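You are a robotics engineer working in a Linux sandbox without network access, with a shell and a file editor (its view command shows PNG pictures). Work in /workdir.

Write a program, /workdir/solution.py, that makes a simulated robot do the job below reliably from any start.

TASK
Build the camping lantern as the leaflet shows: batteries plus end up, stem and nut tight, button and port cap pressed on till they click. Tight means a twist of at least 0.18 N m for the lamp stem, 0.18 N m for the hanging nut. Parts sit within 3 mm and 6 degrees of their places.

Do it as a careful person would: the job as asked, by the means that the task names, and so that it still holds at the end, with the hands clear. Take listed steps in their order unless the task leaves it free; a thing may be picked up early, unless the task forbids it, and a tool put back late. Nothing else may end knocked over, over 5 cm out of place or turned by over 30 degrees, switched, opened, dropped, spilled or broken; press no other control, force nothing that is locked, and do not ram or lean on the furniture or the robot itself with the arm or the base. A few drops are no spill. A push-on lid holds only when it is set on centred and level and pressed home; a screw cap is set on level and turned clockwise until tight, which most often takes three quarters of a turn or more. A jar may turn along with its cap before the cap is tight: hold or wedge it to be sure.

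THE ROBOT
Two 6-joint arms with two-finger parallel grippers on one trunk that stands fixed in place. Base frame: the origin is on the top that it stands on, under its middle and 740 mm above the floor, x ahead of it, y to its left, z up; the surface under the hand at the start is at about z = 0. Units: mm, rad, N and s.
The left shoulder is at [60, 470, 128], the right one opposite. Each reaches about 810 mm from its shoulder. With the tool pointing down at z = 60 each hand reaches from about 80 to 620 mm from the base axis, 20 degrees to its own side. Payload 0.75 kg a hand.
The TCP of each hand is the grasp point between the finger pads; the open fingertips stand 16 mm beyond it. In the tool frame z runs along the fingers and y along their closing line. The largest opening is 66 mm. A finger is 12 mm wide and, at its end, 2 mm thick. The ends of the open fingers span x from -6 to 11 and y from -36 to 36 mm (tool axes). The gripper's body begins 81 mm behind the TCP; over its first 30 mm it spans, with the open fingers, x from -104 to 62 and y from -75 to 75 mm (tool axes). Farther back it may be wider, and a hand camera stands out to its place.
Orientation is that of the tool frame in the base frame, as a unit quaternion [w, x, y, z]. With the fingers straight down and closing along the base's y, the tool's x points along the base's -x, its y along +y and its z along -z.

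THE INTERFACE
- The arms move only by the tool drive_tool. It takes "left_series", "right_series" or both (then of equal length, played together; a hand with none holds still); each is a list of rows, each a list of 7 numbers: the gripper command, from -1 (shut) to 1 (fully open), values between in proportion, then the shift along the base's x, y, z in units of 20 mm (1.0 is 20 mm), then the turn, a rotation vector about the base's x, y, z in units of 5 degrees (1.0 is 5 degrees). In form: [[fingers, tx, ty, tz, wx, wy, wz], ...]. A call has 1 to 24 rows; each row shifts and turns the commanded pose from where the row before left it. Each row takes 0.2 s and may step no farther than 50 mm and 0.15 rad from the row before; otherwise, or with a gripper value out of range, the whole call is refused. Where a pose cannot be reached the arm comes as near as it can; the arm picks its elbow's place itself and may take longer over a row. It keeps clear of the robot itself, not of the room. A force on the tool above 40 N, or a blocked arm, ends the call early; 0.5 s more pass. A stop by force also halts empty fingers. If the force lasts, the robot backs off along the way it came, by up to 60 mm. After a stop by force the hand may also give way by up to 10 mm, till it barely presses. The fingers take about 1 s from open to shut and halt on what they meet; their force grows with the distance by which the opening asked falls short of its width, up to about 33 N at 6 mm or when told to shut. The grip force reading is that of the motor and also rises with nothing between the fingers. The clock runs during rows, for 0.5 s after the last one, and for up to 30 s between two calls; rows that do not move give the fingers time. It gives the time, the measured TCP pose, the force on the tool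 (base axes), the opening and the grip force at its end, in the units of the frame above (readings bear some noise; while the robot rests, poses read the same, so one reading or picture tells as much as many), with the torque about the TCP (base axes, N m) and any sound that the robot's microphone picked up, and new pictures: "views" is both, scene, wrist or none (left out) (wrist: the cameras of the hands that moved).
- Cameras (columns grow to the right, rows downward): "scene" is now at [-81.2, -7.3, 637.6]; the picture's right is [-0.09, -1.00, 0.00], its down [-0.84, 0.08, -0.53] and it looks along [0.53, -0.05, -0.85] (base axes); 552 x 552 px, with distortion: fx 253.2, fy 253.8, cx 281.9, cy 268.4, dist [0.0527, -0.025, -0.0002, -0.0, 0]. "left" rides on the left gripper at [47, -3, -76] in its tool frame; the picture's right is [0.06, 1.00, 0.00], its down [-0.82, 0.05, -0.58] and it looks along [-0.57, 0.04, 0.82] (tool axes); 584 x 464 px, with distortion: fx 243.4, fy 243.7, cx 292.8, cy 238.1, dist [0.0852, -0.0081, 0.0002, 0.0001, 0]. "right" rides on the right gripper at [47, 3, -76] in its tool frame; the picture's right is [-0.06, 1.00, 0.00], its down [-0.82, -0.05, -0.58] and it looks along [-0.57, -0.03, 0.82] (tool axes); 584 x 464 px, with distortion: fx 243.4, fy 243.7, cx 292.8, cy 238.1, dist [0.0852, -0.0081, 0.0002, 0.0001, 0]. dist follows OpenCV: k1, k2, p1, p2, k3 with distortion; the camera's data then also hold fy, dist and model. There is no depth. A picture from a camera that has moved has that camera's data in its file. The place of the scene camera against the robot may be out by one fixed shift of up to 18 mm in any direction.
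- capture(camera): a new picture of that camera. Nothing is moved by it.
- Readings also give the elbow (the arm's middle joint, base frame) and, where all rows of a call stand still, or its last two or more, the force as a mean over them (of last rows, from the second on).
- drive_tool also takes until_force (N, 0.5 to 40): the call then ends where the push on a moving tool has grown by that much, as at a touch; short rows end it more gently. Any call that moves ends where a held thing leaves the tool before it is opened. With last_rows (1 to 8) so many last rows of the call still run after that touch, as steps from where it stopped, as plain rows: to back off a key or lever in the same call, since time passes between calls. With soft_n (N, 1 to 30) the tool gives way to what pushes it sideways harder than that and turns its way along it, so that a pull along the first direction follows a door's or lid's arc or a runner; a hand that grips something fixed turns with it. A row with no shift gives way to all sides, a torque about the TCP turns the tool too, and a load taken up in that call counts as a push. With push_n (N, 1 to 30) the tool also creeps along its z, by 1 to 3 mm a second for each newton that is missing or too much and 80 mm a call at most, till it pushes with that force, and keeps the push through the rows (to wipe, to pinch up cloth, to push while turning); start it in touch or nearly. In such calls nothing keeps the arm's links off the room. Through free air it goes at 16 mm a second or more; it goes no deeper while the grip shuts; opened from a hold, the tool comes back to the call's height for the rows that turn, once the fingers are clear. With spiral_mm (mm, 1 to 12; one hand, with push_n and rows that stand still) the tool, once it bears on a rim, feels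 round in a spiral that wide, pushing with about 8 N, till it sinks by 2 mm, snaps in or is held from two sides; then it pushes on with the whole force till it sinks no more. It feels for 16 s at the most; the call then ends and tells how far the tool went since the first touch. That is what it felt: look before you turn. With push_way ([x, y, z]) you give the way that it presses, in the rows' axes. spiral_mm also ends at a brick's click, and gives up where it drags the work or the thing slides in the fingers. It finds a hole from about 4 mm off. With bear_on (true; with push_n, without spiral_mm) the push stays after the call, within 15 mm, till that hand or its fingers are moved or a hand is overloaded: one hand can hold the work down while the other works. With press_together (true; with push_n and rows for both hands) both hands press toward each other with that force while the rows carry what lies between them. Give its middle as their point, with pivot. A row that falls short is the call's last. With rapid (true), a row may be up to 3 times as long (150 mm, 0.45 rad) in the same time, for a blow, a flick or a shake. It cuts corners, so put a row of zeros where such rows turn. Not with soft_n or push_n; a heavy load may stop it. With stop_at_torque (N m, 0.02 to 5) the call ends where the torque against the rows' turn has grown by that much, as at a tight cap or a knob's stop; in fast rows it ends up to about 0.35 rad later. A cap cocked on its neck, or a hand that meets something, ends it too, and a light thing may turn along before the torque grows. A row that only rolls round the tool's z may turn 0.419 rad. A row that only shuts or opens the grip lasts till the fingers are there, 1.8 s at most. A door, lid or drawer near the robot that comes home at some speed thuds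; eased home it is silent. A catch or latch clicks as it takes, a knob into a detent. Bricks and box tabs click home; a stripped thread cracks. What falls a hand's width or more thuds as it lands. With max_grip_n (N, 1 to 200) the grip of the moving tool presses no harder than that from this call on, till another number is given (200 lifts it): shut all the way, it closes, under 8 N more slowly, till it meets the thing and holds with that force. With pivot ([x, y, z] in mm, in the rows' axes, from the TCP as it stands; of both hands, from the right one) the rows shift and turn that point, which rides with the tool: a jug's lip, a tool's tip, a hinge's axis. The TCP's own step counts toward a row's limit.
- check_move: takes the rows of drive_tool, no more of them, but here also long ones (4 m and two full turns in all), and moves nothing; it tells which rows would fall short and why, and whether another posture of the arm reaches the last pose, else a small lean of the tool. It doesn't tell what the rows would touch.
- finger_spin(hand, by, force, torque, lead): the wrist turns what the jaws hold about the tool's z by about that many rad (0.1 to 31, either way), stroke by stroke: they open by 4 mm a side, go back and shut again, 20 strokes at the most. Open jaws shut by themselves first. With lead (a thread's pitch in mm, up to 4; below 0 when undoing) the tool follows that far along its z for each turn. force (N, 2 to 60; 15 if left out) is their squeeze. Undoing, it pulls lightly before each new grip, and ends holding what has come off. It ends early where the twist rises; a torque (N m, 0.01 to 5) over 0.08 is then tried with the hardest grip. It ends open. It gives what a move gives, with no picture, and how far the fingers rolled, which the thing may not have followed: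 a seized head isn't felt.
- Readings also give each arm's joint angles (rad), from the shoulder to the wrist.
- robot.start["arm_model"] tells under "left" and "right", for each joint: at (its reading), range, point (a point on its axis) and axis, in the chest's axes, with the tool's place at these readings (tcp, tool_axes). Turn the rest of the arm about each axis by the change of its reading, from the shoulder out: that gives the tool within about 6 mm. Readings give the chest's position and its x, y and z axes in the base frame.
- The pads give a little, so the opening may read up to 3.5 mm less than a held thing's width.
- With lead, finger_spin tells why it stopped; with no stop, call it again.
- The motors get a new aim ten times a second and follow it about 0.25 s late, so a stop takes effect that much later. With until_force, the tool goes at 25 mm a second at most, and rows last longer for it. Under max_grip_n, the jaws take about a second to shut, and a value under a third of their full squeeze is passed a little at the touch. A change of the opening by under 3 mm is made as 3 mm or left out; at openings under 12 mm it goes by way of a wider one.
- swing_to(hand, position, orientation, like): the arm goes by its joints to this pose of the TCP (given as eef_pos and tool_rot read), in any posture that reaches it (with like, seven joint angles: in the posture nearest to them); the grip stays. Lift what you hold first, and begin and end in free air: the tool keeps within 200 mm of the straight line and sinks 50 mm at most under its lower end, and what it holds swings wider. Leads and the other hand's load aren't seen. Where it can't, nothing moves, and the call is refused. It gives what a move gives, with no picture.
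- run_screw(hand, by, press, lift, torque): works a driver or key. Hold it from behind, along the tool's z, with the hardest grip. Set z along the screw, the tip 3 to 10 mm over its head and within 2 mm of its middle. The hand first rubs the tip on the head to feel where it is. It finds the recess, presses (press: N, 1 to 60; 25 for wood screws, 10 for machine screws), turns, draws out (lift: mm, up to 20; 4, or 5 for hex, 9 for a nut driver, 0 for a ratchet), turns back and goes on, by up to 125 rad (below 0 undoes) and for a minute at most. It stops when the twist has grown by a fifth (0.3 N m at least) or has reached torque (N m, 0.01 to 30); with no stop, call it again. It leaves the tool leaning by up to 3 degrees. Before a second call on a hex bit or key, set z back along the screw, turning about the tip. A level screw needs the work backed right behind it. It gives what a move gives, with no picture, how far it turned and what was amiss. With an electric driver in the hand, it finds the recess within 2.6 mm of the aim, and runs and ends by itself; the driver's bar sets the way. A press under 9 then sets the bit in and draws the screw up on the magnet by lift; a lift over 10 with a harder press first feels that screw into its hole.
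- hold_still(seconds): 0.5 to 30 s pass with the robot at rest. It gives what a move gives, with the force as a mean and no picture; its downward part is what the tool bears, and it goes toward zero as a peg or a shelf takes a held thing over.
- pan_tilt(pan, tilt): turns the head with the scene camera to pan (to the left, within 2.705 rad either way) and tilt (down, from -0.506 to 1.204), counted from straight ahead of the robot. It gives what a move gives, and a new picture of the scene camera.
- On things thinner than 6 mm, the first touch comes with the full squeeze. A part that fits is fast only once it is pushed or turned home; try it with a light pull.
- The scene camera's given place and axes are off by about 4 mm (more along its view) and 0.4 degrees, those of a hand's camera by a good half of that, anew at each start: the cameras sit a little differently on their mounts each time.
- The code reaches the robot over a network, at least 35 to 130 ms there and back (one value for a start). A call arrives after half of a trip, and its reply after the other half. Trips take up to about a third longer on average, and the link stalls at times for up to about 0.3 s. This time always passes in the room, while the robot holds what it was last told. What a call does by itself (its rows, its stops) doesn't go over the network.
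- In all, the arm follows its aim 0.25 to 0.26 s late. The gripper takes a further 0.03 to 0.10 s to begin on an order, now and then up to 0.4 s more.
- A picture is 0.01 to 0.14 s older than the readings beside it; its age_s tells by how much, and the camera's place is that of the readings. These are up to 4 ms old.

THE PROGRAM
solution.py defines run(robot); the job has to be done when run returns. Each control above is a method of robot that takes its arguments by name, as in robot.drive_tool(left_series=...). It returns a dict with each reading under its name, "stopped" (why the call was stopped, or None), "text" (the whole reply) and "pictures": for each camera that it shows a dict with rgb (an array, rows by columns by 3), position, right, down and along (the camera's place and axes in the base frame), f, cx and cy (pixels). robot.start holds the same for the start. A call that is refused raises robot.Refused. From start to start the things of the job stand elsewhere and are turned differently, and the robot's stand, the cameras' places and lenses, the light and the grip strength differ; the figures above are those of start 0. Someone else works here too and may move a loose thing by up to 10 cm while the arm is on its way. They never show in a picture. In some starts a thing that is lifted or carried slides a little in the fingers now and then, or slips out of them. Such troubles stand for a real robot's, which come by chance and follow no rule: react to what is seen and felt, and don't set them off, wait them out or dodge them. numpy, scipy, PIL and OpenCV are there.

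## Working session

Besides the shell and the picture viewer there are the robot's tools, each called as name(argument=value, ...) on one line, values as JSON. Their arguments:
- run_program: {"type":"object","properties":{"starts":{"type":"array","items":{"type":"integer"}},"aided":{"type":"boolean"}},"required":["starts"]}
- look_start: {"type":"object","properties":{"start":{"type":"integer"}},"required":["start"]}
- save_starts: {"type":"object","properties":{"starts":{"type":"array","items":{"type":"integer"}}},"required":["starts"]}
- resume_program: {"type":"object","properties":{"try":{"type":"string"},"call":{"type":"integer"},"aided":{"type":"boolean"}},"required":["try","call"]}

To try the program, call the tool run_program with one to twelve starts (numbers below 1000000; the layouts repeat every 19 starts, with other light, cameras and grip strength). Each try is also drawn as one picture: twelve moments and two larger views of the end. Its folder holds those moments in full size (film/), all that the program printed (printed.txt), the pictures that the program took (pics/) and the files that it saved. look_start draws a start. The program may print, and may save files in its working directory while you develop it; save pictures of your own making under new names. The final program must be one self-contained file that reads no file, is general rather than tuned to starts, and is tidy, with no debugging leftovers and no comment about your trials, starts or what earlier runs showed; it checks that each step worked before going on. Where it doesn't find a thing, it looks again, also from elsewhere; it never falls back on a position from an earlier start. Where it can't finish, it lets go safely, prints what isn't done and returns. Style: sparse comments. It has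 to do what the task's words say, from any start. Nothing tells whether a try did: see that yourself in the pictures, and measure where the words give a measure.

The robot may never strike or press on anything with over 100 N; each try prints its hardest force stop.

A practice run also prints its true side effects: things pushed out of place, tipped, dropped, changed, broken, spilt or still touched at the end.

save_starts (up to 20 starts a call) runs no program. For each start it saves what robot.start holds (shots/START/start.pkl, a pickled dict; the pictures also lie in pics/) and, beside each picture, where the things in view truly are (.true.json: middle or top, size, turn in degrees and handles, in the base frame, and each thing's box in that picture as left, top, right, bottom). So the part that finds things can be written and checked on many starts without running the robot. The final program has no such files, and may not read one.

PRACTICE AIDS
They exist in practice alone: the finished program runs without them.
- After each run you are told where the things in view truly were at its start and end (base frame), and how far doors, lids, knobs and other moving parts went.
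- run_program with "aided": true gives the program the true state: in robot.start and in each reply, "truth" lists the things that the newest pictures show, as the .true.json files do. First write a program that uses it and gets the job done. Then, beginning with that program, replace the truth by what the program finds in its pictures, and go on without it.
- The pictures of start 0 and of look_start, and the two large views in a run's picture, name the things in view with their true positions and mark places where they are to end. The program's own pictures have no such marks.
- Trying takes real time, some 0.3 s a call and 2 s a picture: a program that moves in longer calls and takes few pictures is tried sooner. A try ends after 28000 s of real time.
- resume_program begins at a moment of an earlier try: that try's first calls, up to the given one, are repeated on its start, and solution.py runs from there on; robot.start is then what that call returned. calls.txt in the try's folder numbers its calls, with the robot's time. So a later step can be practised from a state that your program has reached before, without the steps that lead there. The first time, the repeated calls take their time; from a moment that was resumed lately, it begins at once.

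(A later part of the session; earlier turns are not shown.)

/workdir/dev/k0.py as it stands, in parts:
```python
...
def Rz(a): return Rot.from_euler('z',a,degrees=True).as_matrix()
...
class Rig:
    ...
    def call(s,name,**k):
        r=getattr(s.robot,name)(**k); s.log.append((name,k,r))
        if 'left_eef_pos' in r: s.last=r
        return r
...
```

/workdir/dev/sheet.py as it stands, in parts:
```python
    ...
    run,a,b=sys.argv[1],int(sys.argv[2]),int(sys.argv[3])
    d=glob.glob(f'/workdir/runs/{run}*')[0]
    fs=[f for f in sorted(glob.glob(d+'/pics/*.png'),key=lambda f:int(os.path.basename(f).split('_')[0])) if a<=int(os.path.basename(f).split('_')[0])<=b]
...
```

View /workdir/v/s1.png

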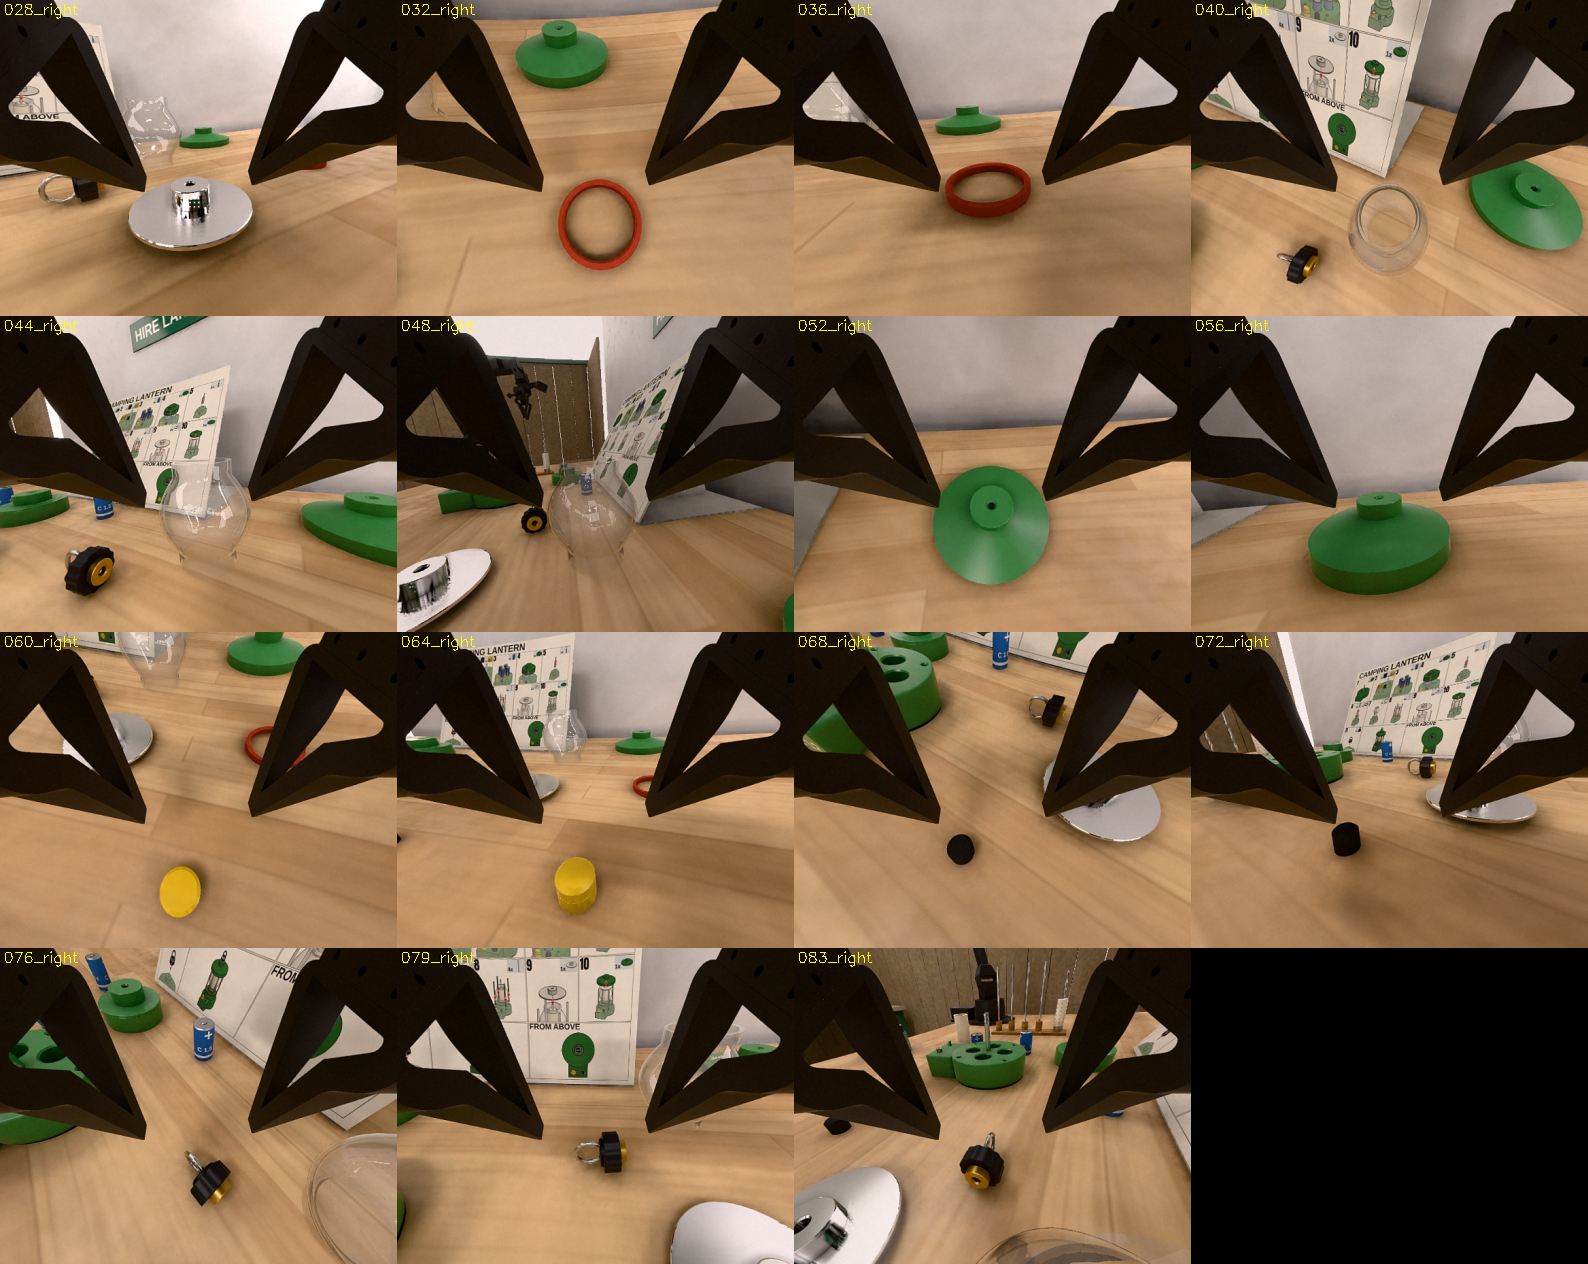

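View /workdir/v/sheet.png

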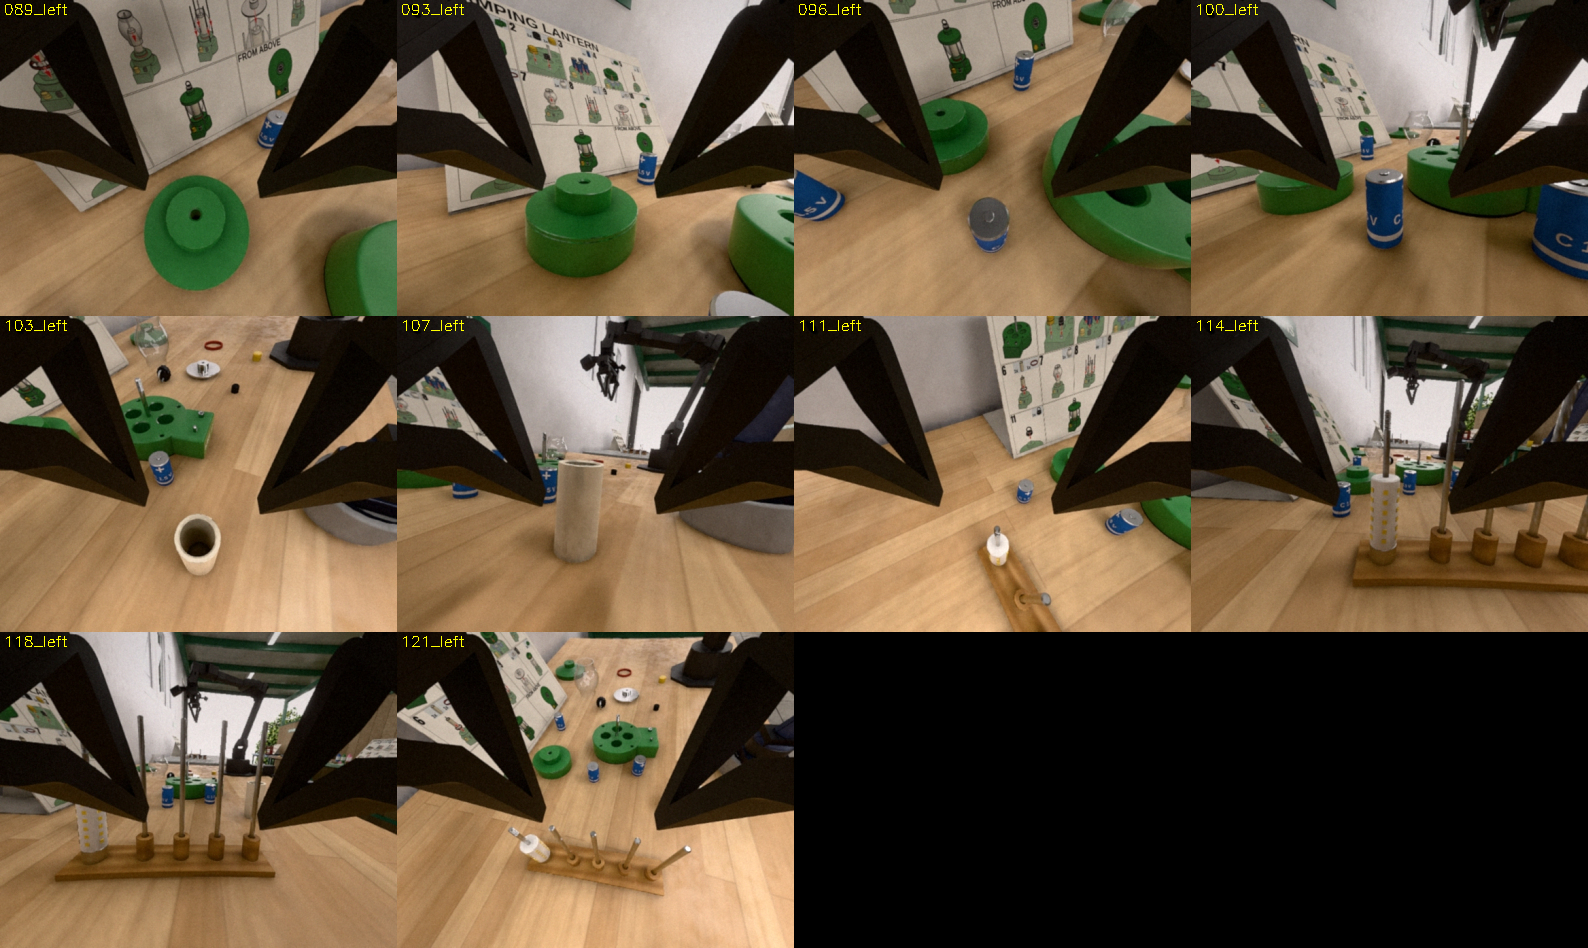

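```bash
cd /workdir; python3 - <<'E'
import cv2,numpy as np
def crop(n,cx,cy,w=110,s=400):
    im=cv2.imread(f'runs/004_start0/pics/{n}.png')[::-1,::-1]
    im=cv2.copyMakeBorder(im,200,200,200,200,0)
    cx=int(cx/0.68)+200;cy=int(cy/0.68)+200
    im=cv2.resize(im[cy-w:cy+w,cx-w:cx+w],(s,s),interpolation=cv2.INTER_CUBIC)
    return (255*(im/255.)**0.7).astype(np.uint8)
L=[crop('002_right',190,235),crop('020_right',70,215,80),crop('013_right',145,185,100),crop('114_left',195,180,130),
crop('079_right',205,205,55),crop('083_right',190,215,55),crop('044_right',90,250,55),crop('064_right',180,252,55),
crop('072_right',155,208,40),crop('093_left',185,225,100),crop('056_right',188,228,115),crop('028_right',190,210,100),
crop('044_right',205,200,100),crop('040_right',198,228,80),crop('118_left',195,160,130),crop('015_right',200,265,80)]
cv2.imwrite('v/z.png',np.vstack([np.hstack(L[i:i+4]) for i in range(0,16,4)]))
E
```

```text
(no output)
```

View /workdir/v/z.png

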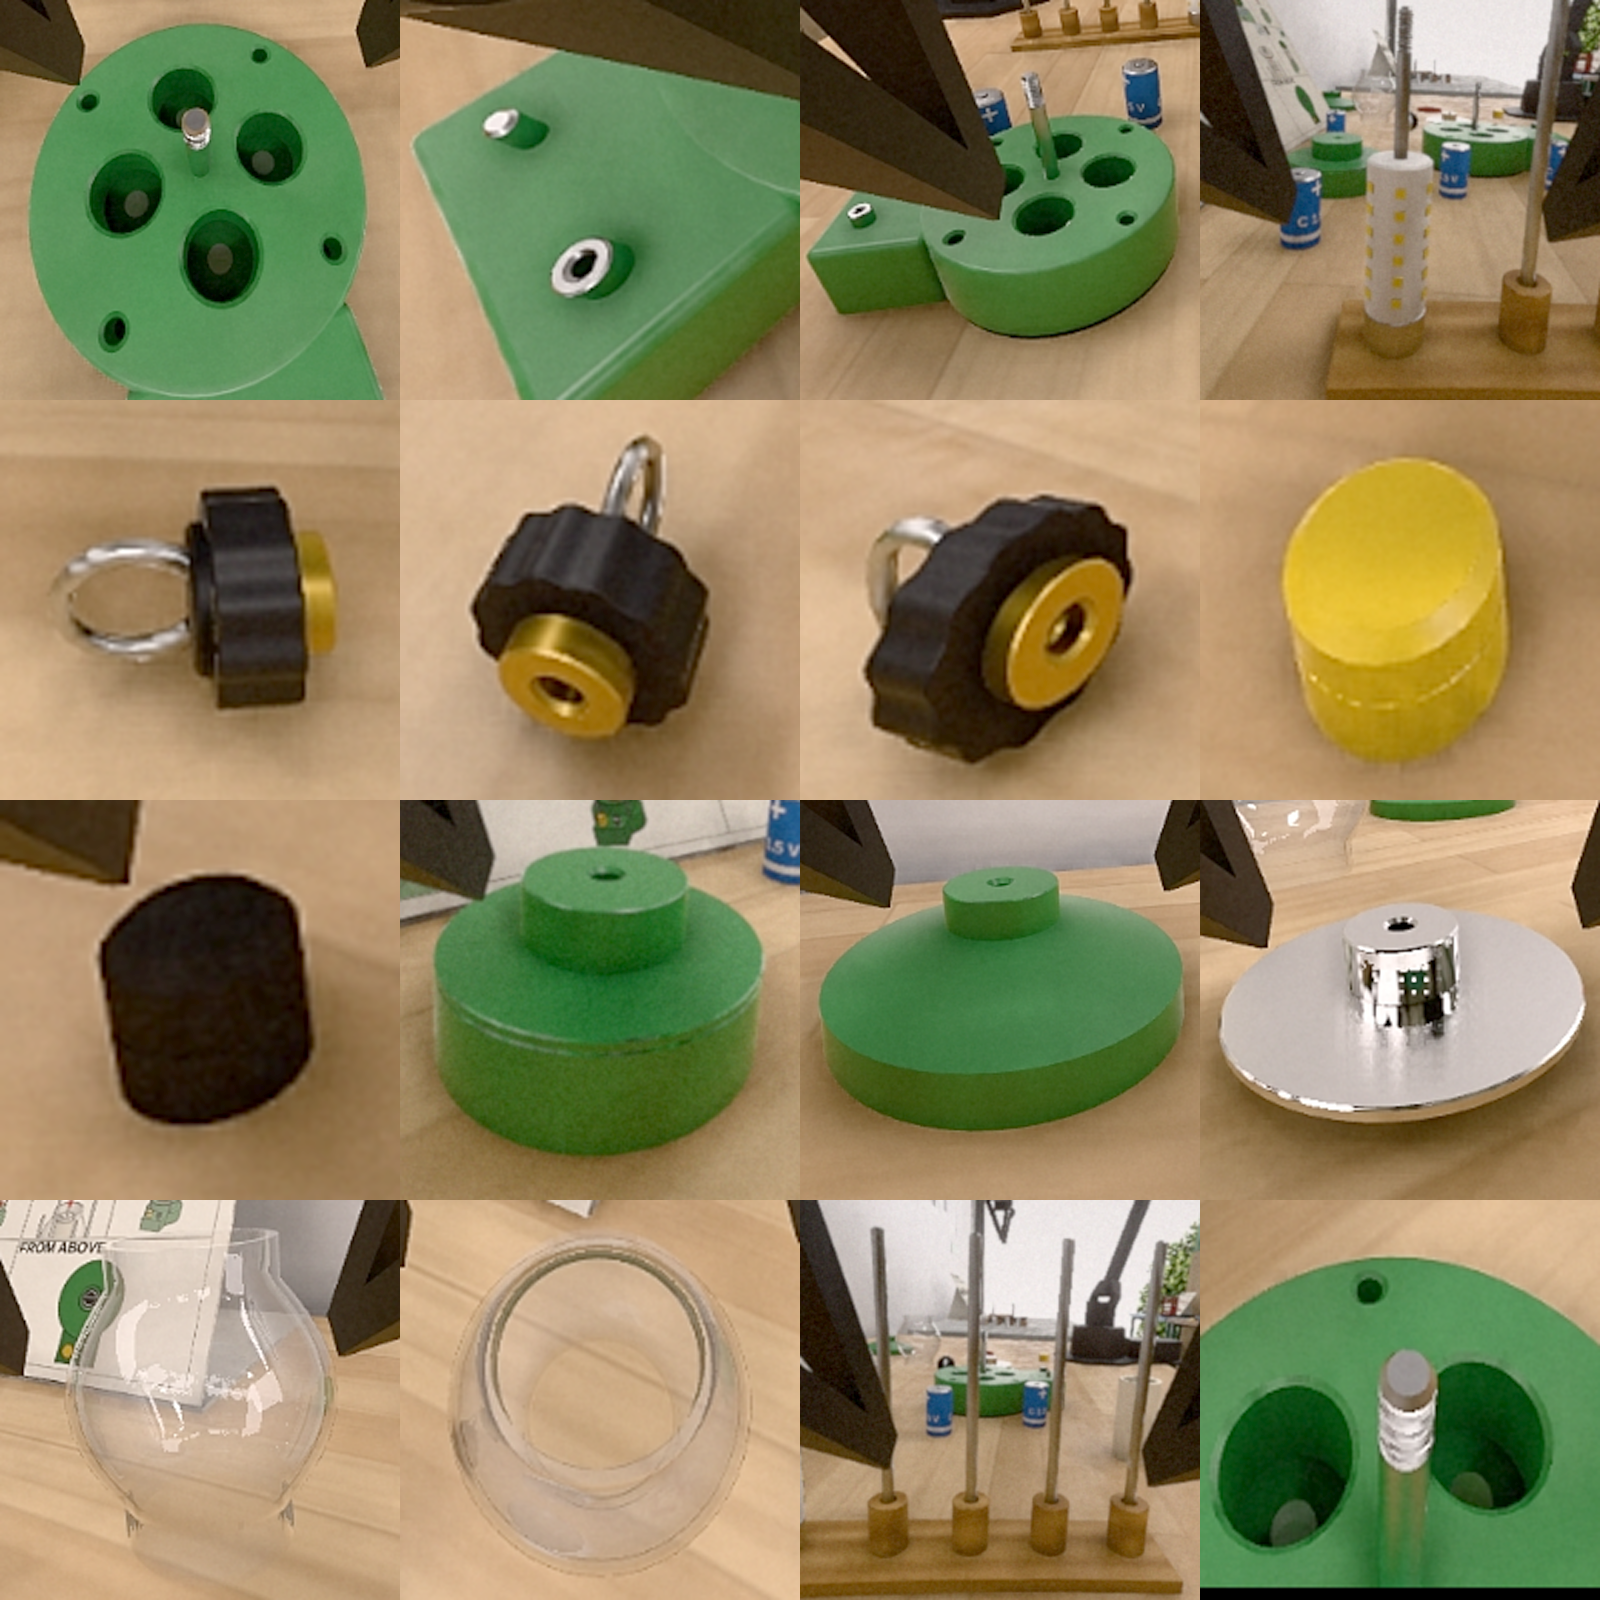

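```bash
cd /workdir; cat > dev/v0.py <<'E'
import numpy as np, cv2, pickle, glob
from scipy.spatial.transform import Rotation as Rot
from k0 import q2R,Rz,ik
def rv(w): return cv2.Rodrigues(np.asarray(w,float))[0]
def orth(M):
    u,_,v=np.linalg.svd(M); return u@v
class View:
    def __init__(s,pic,hand=False):
        s.rgb=pic['rgb']; s.R=orth(np.array([pic['right'],pic['down'],pic['along']],float).T); s.t=np.array(pic['position'],float)
        s.R0,s.t0=s.R.copy(),s.t.copy()
        s.f=np.array([pic['f'],pic.get('fy',pic['f'])]); s.c=np.array([pic['cx'],pic['cy']]); s.dist=np.array(pic.get('dist',[0]*5),float)
        im=cv2.GaussianBlur(s.rgb.astype(np.float32),(0,0),0.6)
        r,g,b=cv2.split(im)
        s.feat=cv2.merge([(r+g+b)/3,1.3*(r-g),1.3*((r+g)/2-b)])
        s.ok=np.ones(r.shape,np.uint8)
        if hand:
            dark=(cv2.GaussianBlur(im.max(2),(0,0),1.5)<75).astype(np.uint8)
            m=np.zeros_like(dark); 
            cv2.fillPoly(m,[np.array([[0,230],[225,175],[228,215],[120,464],[0,464]]),np.array([[584,200],[360,170],[358,205],[470,464],[584,464]])],1)
            s.ok=1-cv2.dilate(m&dark,np.ones((9,9),np.uint8))
        s.ok[:3]=s.ok[-3:]=0; s.ok[:,:3]=s.ok[:,-3:]=0
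    def pix(s,Q):
        z=np.maximum(Q[...,2:],1.); x=Q[...,:2]/z; r2=np.minimum((x*x).sum(-1,keepdims=True),3.)
        k1,k2,p1,p2,k3=s.dist; xy=x[...,:1]*x[...,1:]
        d=x*(1+r2*(k1+r2*(k2+r2*k3)))+2*xy*np.array([p1,p2])+(r2+2*x*x)*np.array([p2,p1])
        return d*s.f+s.c
    def proj(s,P): return s.pix((np.asarray(P,float)-s.t)@s.R)
    def ray(s,uv):
        K=np.array([[s.f[0],0,s.c[0]],[0,s.f[1],s.c[1]],[0,0,1]])
        x=cv2.undistortPoints(np.asarray(uv,float).reshape(-1,1,2),K,s.dist).reshape(-1,2)
        return np.c_[x,np.ones(len(x))]@s.R.T
    def hit(s,uv,z):
        d=s.ray(uv); return s.t+d*((z-s.t[2])/d[:,2:])
    def valid(s,uv):
        h,w=s.ok.shape; u=np.clip(np.round(uv).astype(int),0,[w-1,h-1]); return s.ok[u[...,1],u[...,0]]>0
    def sample(s,uv,img=None):
        uv=uv.astype(np.float32); return cv2.remap(s.feat if img is None else img,uv[...,0],uv[...,1],cv2.INTER_LINEAR,borderMode=cv2.BORDER_REPLICATE)
# a body: list of ('lathe',x,y,[(r,z)..]) / ('ring',x,y,[(r,z)]) / ('box',x0,x1,y0,y1,z0,z1)
def inside(body,P,m=0.4):
    o=np.zeros(P.shape[:-1],bool)
    for b in body:
        if b[0]=='lathe':
            r,z=np.array(b[3],float).T; z=z+1e-6*np.arange(len(z))
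            o|=(np.hypot(P[...,0]-b[1],P[...,1]-b[2])<np.interp(P[...,2],z,r)-m)&(P[...,2]>z[0]+m*.3)&(P[...,2]<z[-1]-m*.3)
        elif b[0]=='box':
            lo,hi=np.array(b[1:]).reshape(3,2).T; o|=((P>lo+m*.3)&(P<hi-m*.3)).all(-1)
    return o
STEPS=np.r_[1:10:1.,10:40:2.5,40:160:5.]
def hidden(body,P,c):
    d=c-P; d/=np.linalg.norm(d,axis=1,keepdims=True)
    return inside(body,P[:,None]+d[:,None]*STEPS[:,None]).any(1)
def params(body,c,step):
    out=[]
    for k,b in enumerate(body):
        if b[0]=='box':
            for e in range(12):
                n=max(2,int(50/step)); out+=[(k,e,(j+.5)/n,0,2) for j in range(n)]
            continue
        pr=np.array(b[3],float); a=np.arctan2(c[1]-b[2],c[0]-b[1]); D=np.hypot(c[0]-b[1],c[1]-b[2])
        for i,(r,z) in enumerate(pr):
            if b[0]=='lathe' and 0<i<len(pr)-1:
                u,v=pr[i]-pr[i-1],pr[i+1]-pr[i]
                if u@v>0.85*np.linalg.norm(u)*np.linalg.norm(v) or u[0]*v[1]-u[1]*v[0]<0: continue
            n=max(8,int(6.28*r/step)); out+=[(k,i,0,a+6.283*j/n,0) for j in range(n)]
        if b[0]=='lathe':
            for i in range(len(pr)-1):
                (r,z),(dr,dz)=pr[i],pr[i+1]-pr[i]
                if dz<1.5: continue
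                q=(r+dr/dz*(c[2]-z))/D
                if abs(q)<0.97:
                    n=max(1,int(dz*min(1,D/abs(c[2]-z+1e-3))/step)); out+=[(k,i,(j+.5)/n,a+sg*np.arccos(q),1) for j in range(n) for sg in(1,-1)]
    return np.array(out)
BE=[(a,b) for a in range(8) for b in range(a+1,8) if bin(a^b).count('1')==1]
def points(body,S):
    P=np.zeros((len(S),3)); T=P.copy()
    for k,b in enumerate(body):
        m=S[:,0]==k; i=S[m,1].astype(int); f=S[m,2:3]; ph=S[m,3]
        if b[0]=='box':
            B=np.array(b[1:],float).reshape(3,2); C=np.array([[B[j,(v>>j)&1] for j in range(3)] for v in range(8)]); E=np.array(BE)[i]
            P[m]=C[E[:,0]]*(1-f)+C[E[:,1]]*f; T[m]=C[E[:,1]]-C[E[:,0]]; continue
        pr=np.array(b[3],float); d=pr[np.minimum(i+1,len(pr)-1)]-pr[i]; rz=pr[i]+f*d
        cs,sn=np.cos(ph),np.sin(ph)
        P[m]=np.c_[b[1]+rz[:,0]*cs,b[2]+rz[:,0]*sn,rz[:,1]]
        T[m]=np.where(S[m,4:5]==1,np.c_[d[:,0]*cs,d[:,0]*sn,d[:,1]],np.c_[-sn,cs,0*cs])
    return P,T/np.linalg.norm(T,axis=1,keepdims=True)
def outline(v,body,R,t,others=(),px=4):
    c=R.T@(v.t-t); S=params(body,c,max(0.8,px*np.linalg.norm(c)/v.f[0])); P,T=points(body,S)
    W=P@R.T+t; Q=(W-v.t)@v.R; uv=v.pix(Q); d=v.proj(W+0.2*T@R.T)-uv; d/=np.linalg.norm(d,axis=1,keepdims=True)+1e-9
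    k=v.valid(uv)&(Q[:,2]>20)&(np.hypot(Q[:,0],Q[:,1])<1.6*Q[:,2])
    if k.any(): k[k]=~hidden(body,P[k],c)
    for b2,R2,t2 in others:
        if k.any(): k[k]=~hidden(b2,(W[k]-t2)@R2,R2.T@(v.t-t2))
    return S[k],W[k],uv[k],np.c_[d[k,1],-d[k,0]]
def strength(v,uv,n,offs):
    t=np.c_[-n[:,1],n[:,0]]
    g=uv[:,None]+n[:,None]*np.r_[offs[0]-1,offs[0]-.5,offs,offs[-1]+.5,offs[-1]+1][None,:,None]
    F=sum(v.sample(g+t[:,None]*a) for a in(-1.2,0,1.2))/3
    return np.linalg.norm(F[:,4:]-F[:,:-4],axis=2)/2
def edges(v,uv,n,L):
    offs=np.arange(-L-.5,L+.6,.5); G=strength(v,uv,n,offs)
    pk=(G[:,1:-1]>=G[:,:-2])&(G[:,1:-1]>G[:,2:])
    sc=pk*G[:,1:-1]/(G[:,1:-1]+15)*np.exp(-.5*(offs[1:-1]/(L*.8))**2)
    j=sc.argmax(1)+1; i=np.arange(len(j)); a,b,c=G[i,j-1],G[i,j],G[i,j+1]
    o=offs[j]+.25*np.clip((a-c)/np.minimum(a-2*b+c,-1e-6),-1,1)
    w=(sc.max(1)>0)*b*b/(b*b+64)
    return uv+n*o[:,None],w
def shift(v,uv,n,L,st=1):
    gx=cv2.Sobel(v.feat,-1,1,0)/8; gy=cv2.Sobel(v.feat,-1,0,1)/8
    o=np.stack(np.meshgrid(np.arange(-L,L+1,st),np.arange(-L,L+1,st)),-1).reshape(-1,2)
    g=uv[:,None]+o[None]
    a=np.linalg.norm(v.sample(g,gx)*n[:,None,:1]+v.sample(g,gy)*n[:,None,1:],axis=2)
    b=np.linalg.norm(v.sample(g,gx)*n[:,None,1:]-v.sample(g,gy)*n[:,None,:1],axis=2)
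    a=np.maximum(a-b,0); sc=(a/(a+8)*v.valid(g)).mean(0); return o[sc.argmax()],sc.max()
def draw(v,pts,z=2,flip=True):
    im=cv2.resize(v.rgb[...,::-1],None,fx=z,fy=z,interpolation=cv2.INTER_CUBIC)
    for uv,col in pts:
        for p in uv: cv2.circle(im,tuple(np.round(((p+.5)*z-.5)*8).astype(int)),7,col,-1,cv2.LINE_AA,3)
    return np.ascontiguousarray(im[::-1,::-1]) if flip else im
def load(run):
    log=pickle.load(open(glob.glob(f'/workdir/runs/{run}*')[0]+'/log.pkl','rb')); out=[]; last=None
    for i,(n,k,r) in enumerate(log):
        if 'left_eef_pos' in r: last=r
        for c,p in r.get('pictures',{}).items():
            v=View(p,c!='scene'); v.cam=c; v.i=i; v.r=last; out.append(v)
    return out
E
cat > dev/geo0.py <<'E'
import numpy as np
G=dict(bH=40,bR=64,wr=14.5,wR=28,hr=4.5,hR=55,cw=32,cH=40,cL=104,p1x=-16,p1y=-84,p1r=3,p1z=48,p2x=16,p2y=-84,p2r=5,p2z=46,postr=4,bz0=2,
 cR=48,cz=28,cbr=23,chr=5,hz1=14,hz2=28,hbr=19,hhr=4,br=13,bz=49,sri=25,sro=30,tr=18,tri=14,rz=4,rbr=14,rhr=4,
 yr=11,yz=18,kr=8,kz=16)
def bodies(g):
    class A: pass
    a=A(); a.__dict__.update(g)
    B={}
    B['base']=[('lathe',0,0,[(a.bR,a.bz0),(a.bR,a.bH)]),('box',-a.cw,a.cw,-a.cL,-50,a.bz0,a.cH),('lathe',0,0,[(a.postr,a.bH),(a.postr,100)]),
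      ('lathe',a.p1x,a.p1y,[(a.p1r,a.cH),(a.p1r,a.p1z)]),('lathe',a.p2x,a.p2y,[(a.p2r,a.cH),(a.p2r,a.p2z)])]+\
      [('ring',a.wR*np.cos(t),a.wR*np.sin(t),[(a.wr,a.bH)]) for t in np.radians([0,90,180,270])]+[('ring',a.hR*np.cos(t),a.hR*np.sin(t),[(a.hr,a.bH)]) for t in np.radians([45,135,225,315])]
    B['cover']=[('lathe',0,0,[(a.cR,0),(a.cR,a.cz),(a.cbr,a.cz),(a.cbr,46)]),('ring',0,0,[(a.chr,46)])]
    B['hood']=[('lathe',0,0,[(64,0),(64,a.hz1),(a.hbr,a.hz2),(a.hbr,40)]),('ring',0,0,[(a.hhr,40)])]
    B['battery']=[('lathe',0,0,[(a.br,0),(a.br,a.bz)])]
    B['seal']=[('lathe',0,0,[(a.sro,0),(a.sro,8)]),('ring',0,0,[(a.sri,8)])]
    B['tube']=[('lathe',0,0,[(a.tr,0),(a.tr,74)]),('ring',0,0,[(a.tri,74)])]
    B['disc']=[('lathe',0,0,[(45,0),(45,a.rz),(a.rbr,a.rz),(a.rbr,24)]),('ring',0,0,[(a.rhr,24)])]
    B['button']=[('lathe',0,0,[(a.yr,0),(a.yr,a.yz)])]
    B['cap']=[('lathe',0,0,[(a.kr,0),(a.kr,a.kz)])]
    return B
E
cat > /tmp/t1.py <<'E'
import sys; sys.path.insert(0,'/workdir/dev')
from v0 import *; from geo0 import *
V=load('004'); B=bodies(G)
def objs(v):
    bx=(345,-82,-79) if v.i<=2 else (278,-26,-82)
    R=Rz(bx[2]); O=[('base',R,np.array([bx[0],bx[1],0])+R@[0,20,0])]
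    for n,x,y in [('cover',446,74),('hood',575,-440),('battery',230,55),('battery',482,-76),('battery',442,200),('battery',331,96),('seal',345,-464),('tube',142,130),('disc',309,-289)]: O.append((n,np.eye(3),np.array([x,y,0.])))
    return O
ims=[]
for v in [V[0],V[3],V[5],V[6],V[15],V[11]]:
    ims.append(draw(v,[(outline(v,B[n],R,t)[2],(255,0,255)) for n,R,t in objs(v)],1,v.cam!='scene')[:464,:552])
cv2.imwrite('/workdir/v/z.png',np.vstack([np.hstack(ims[:3]),np.hstack(ims[3:])]))
E
python3 /tmp/t1.py
```

```text
(no output)
```

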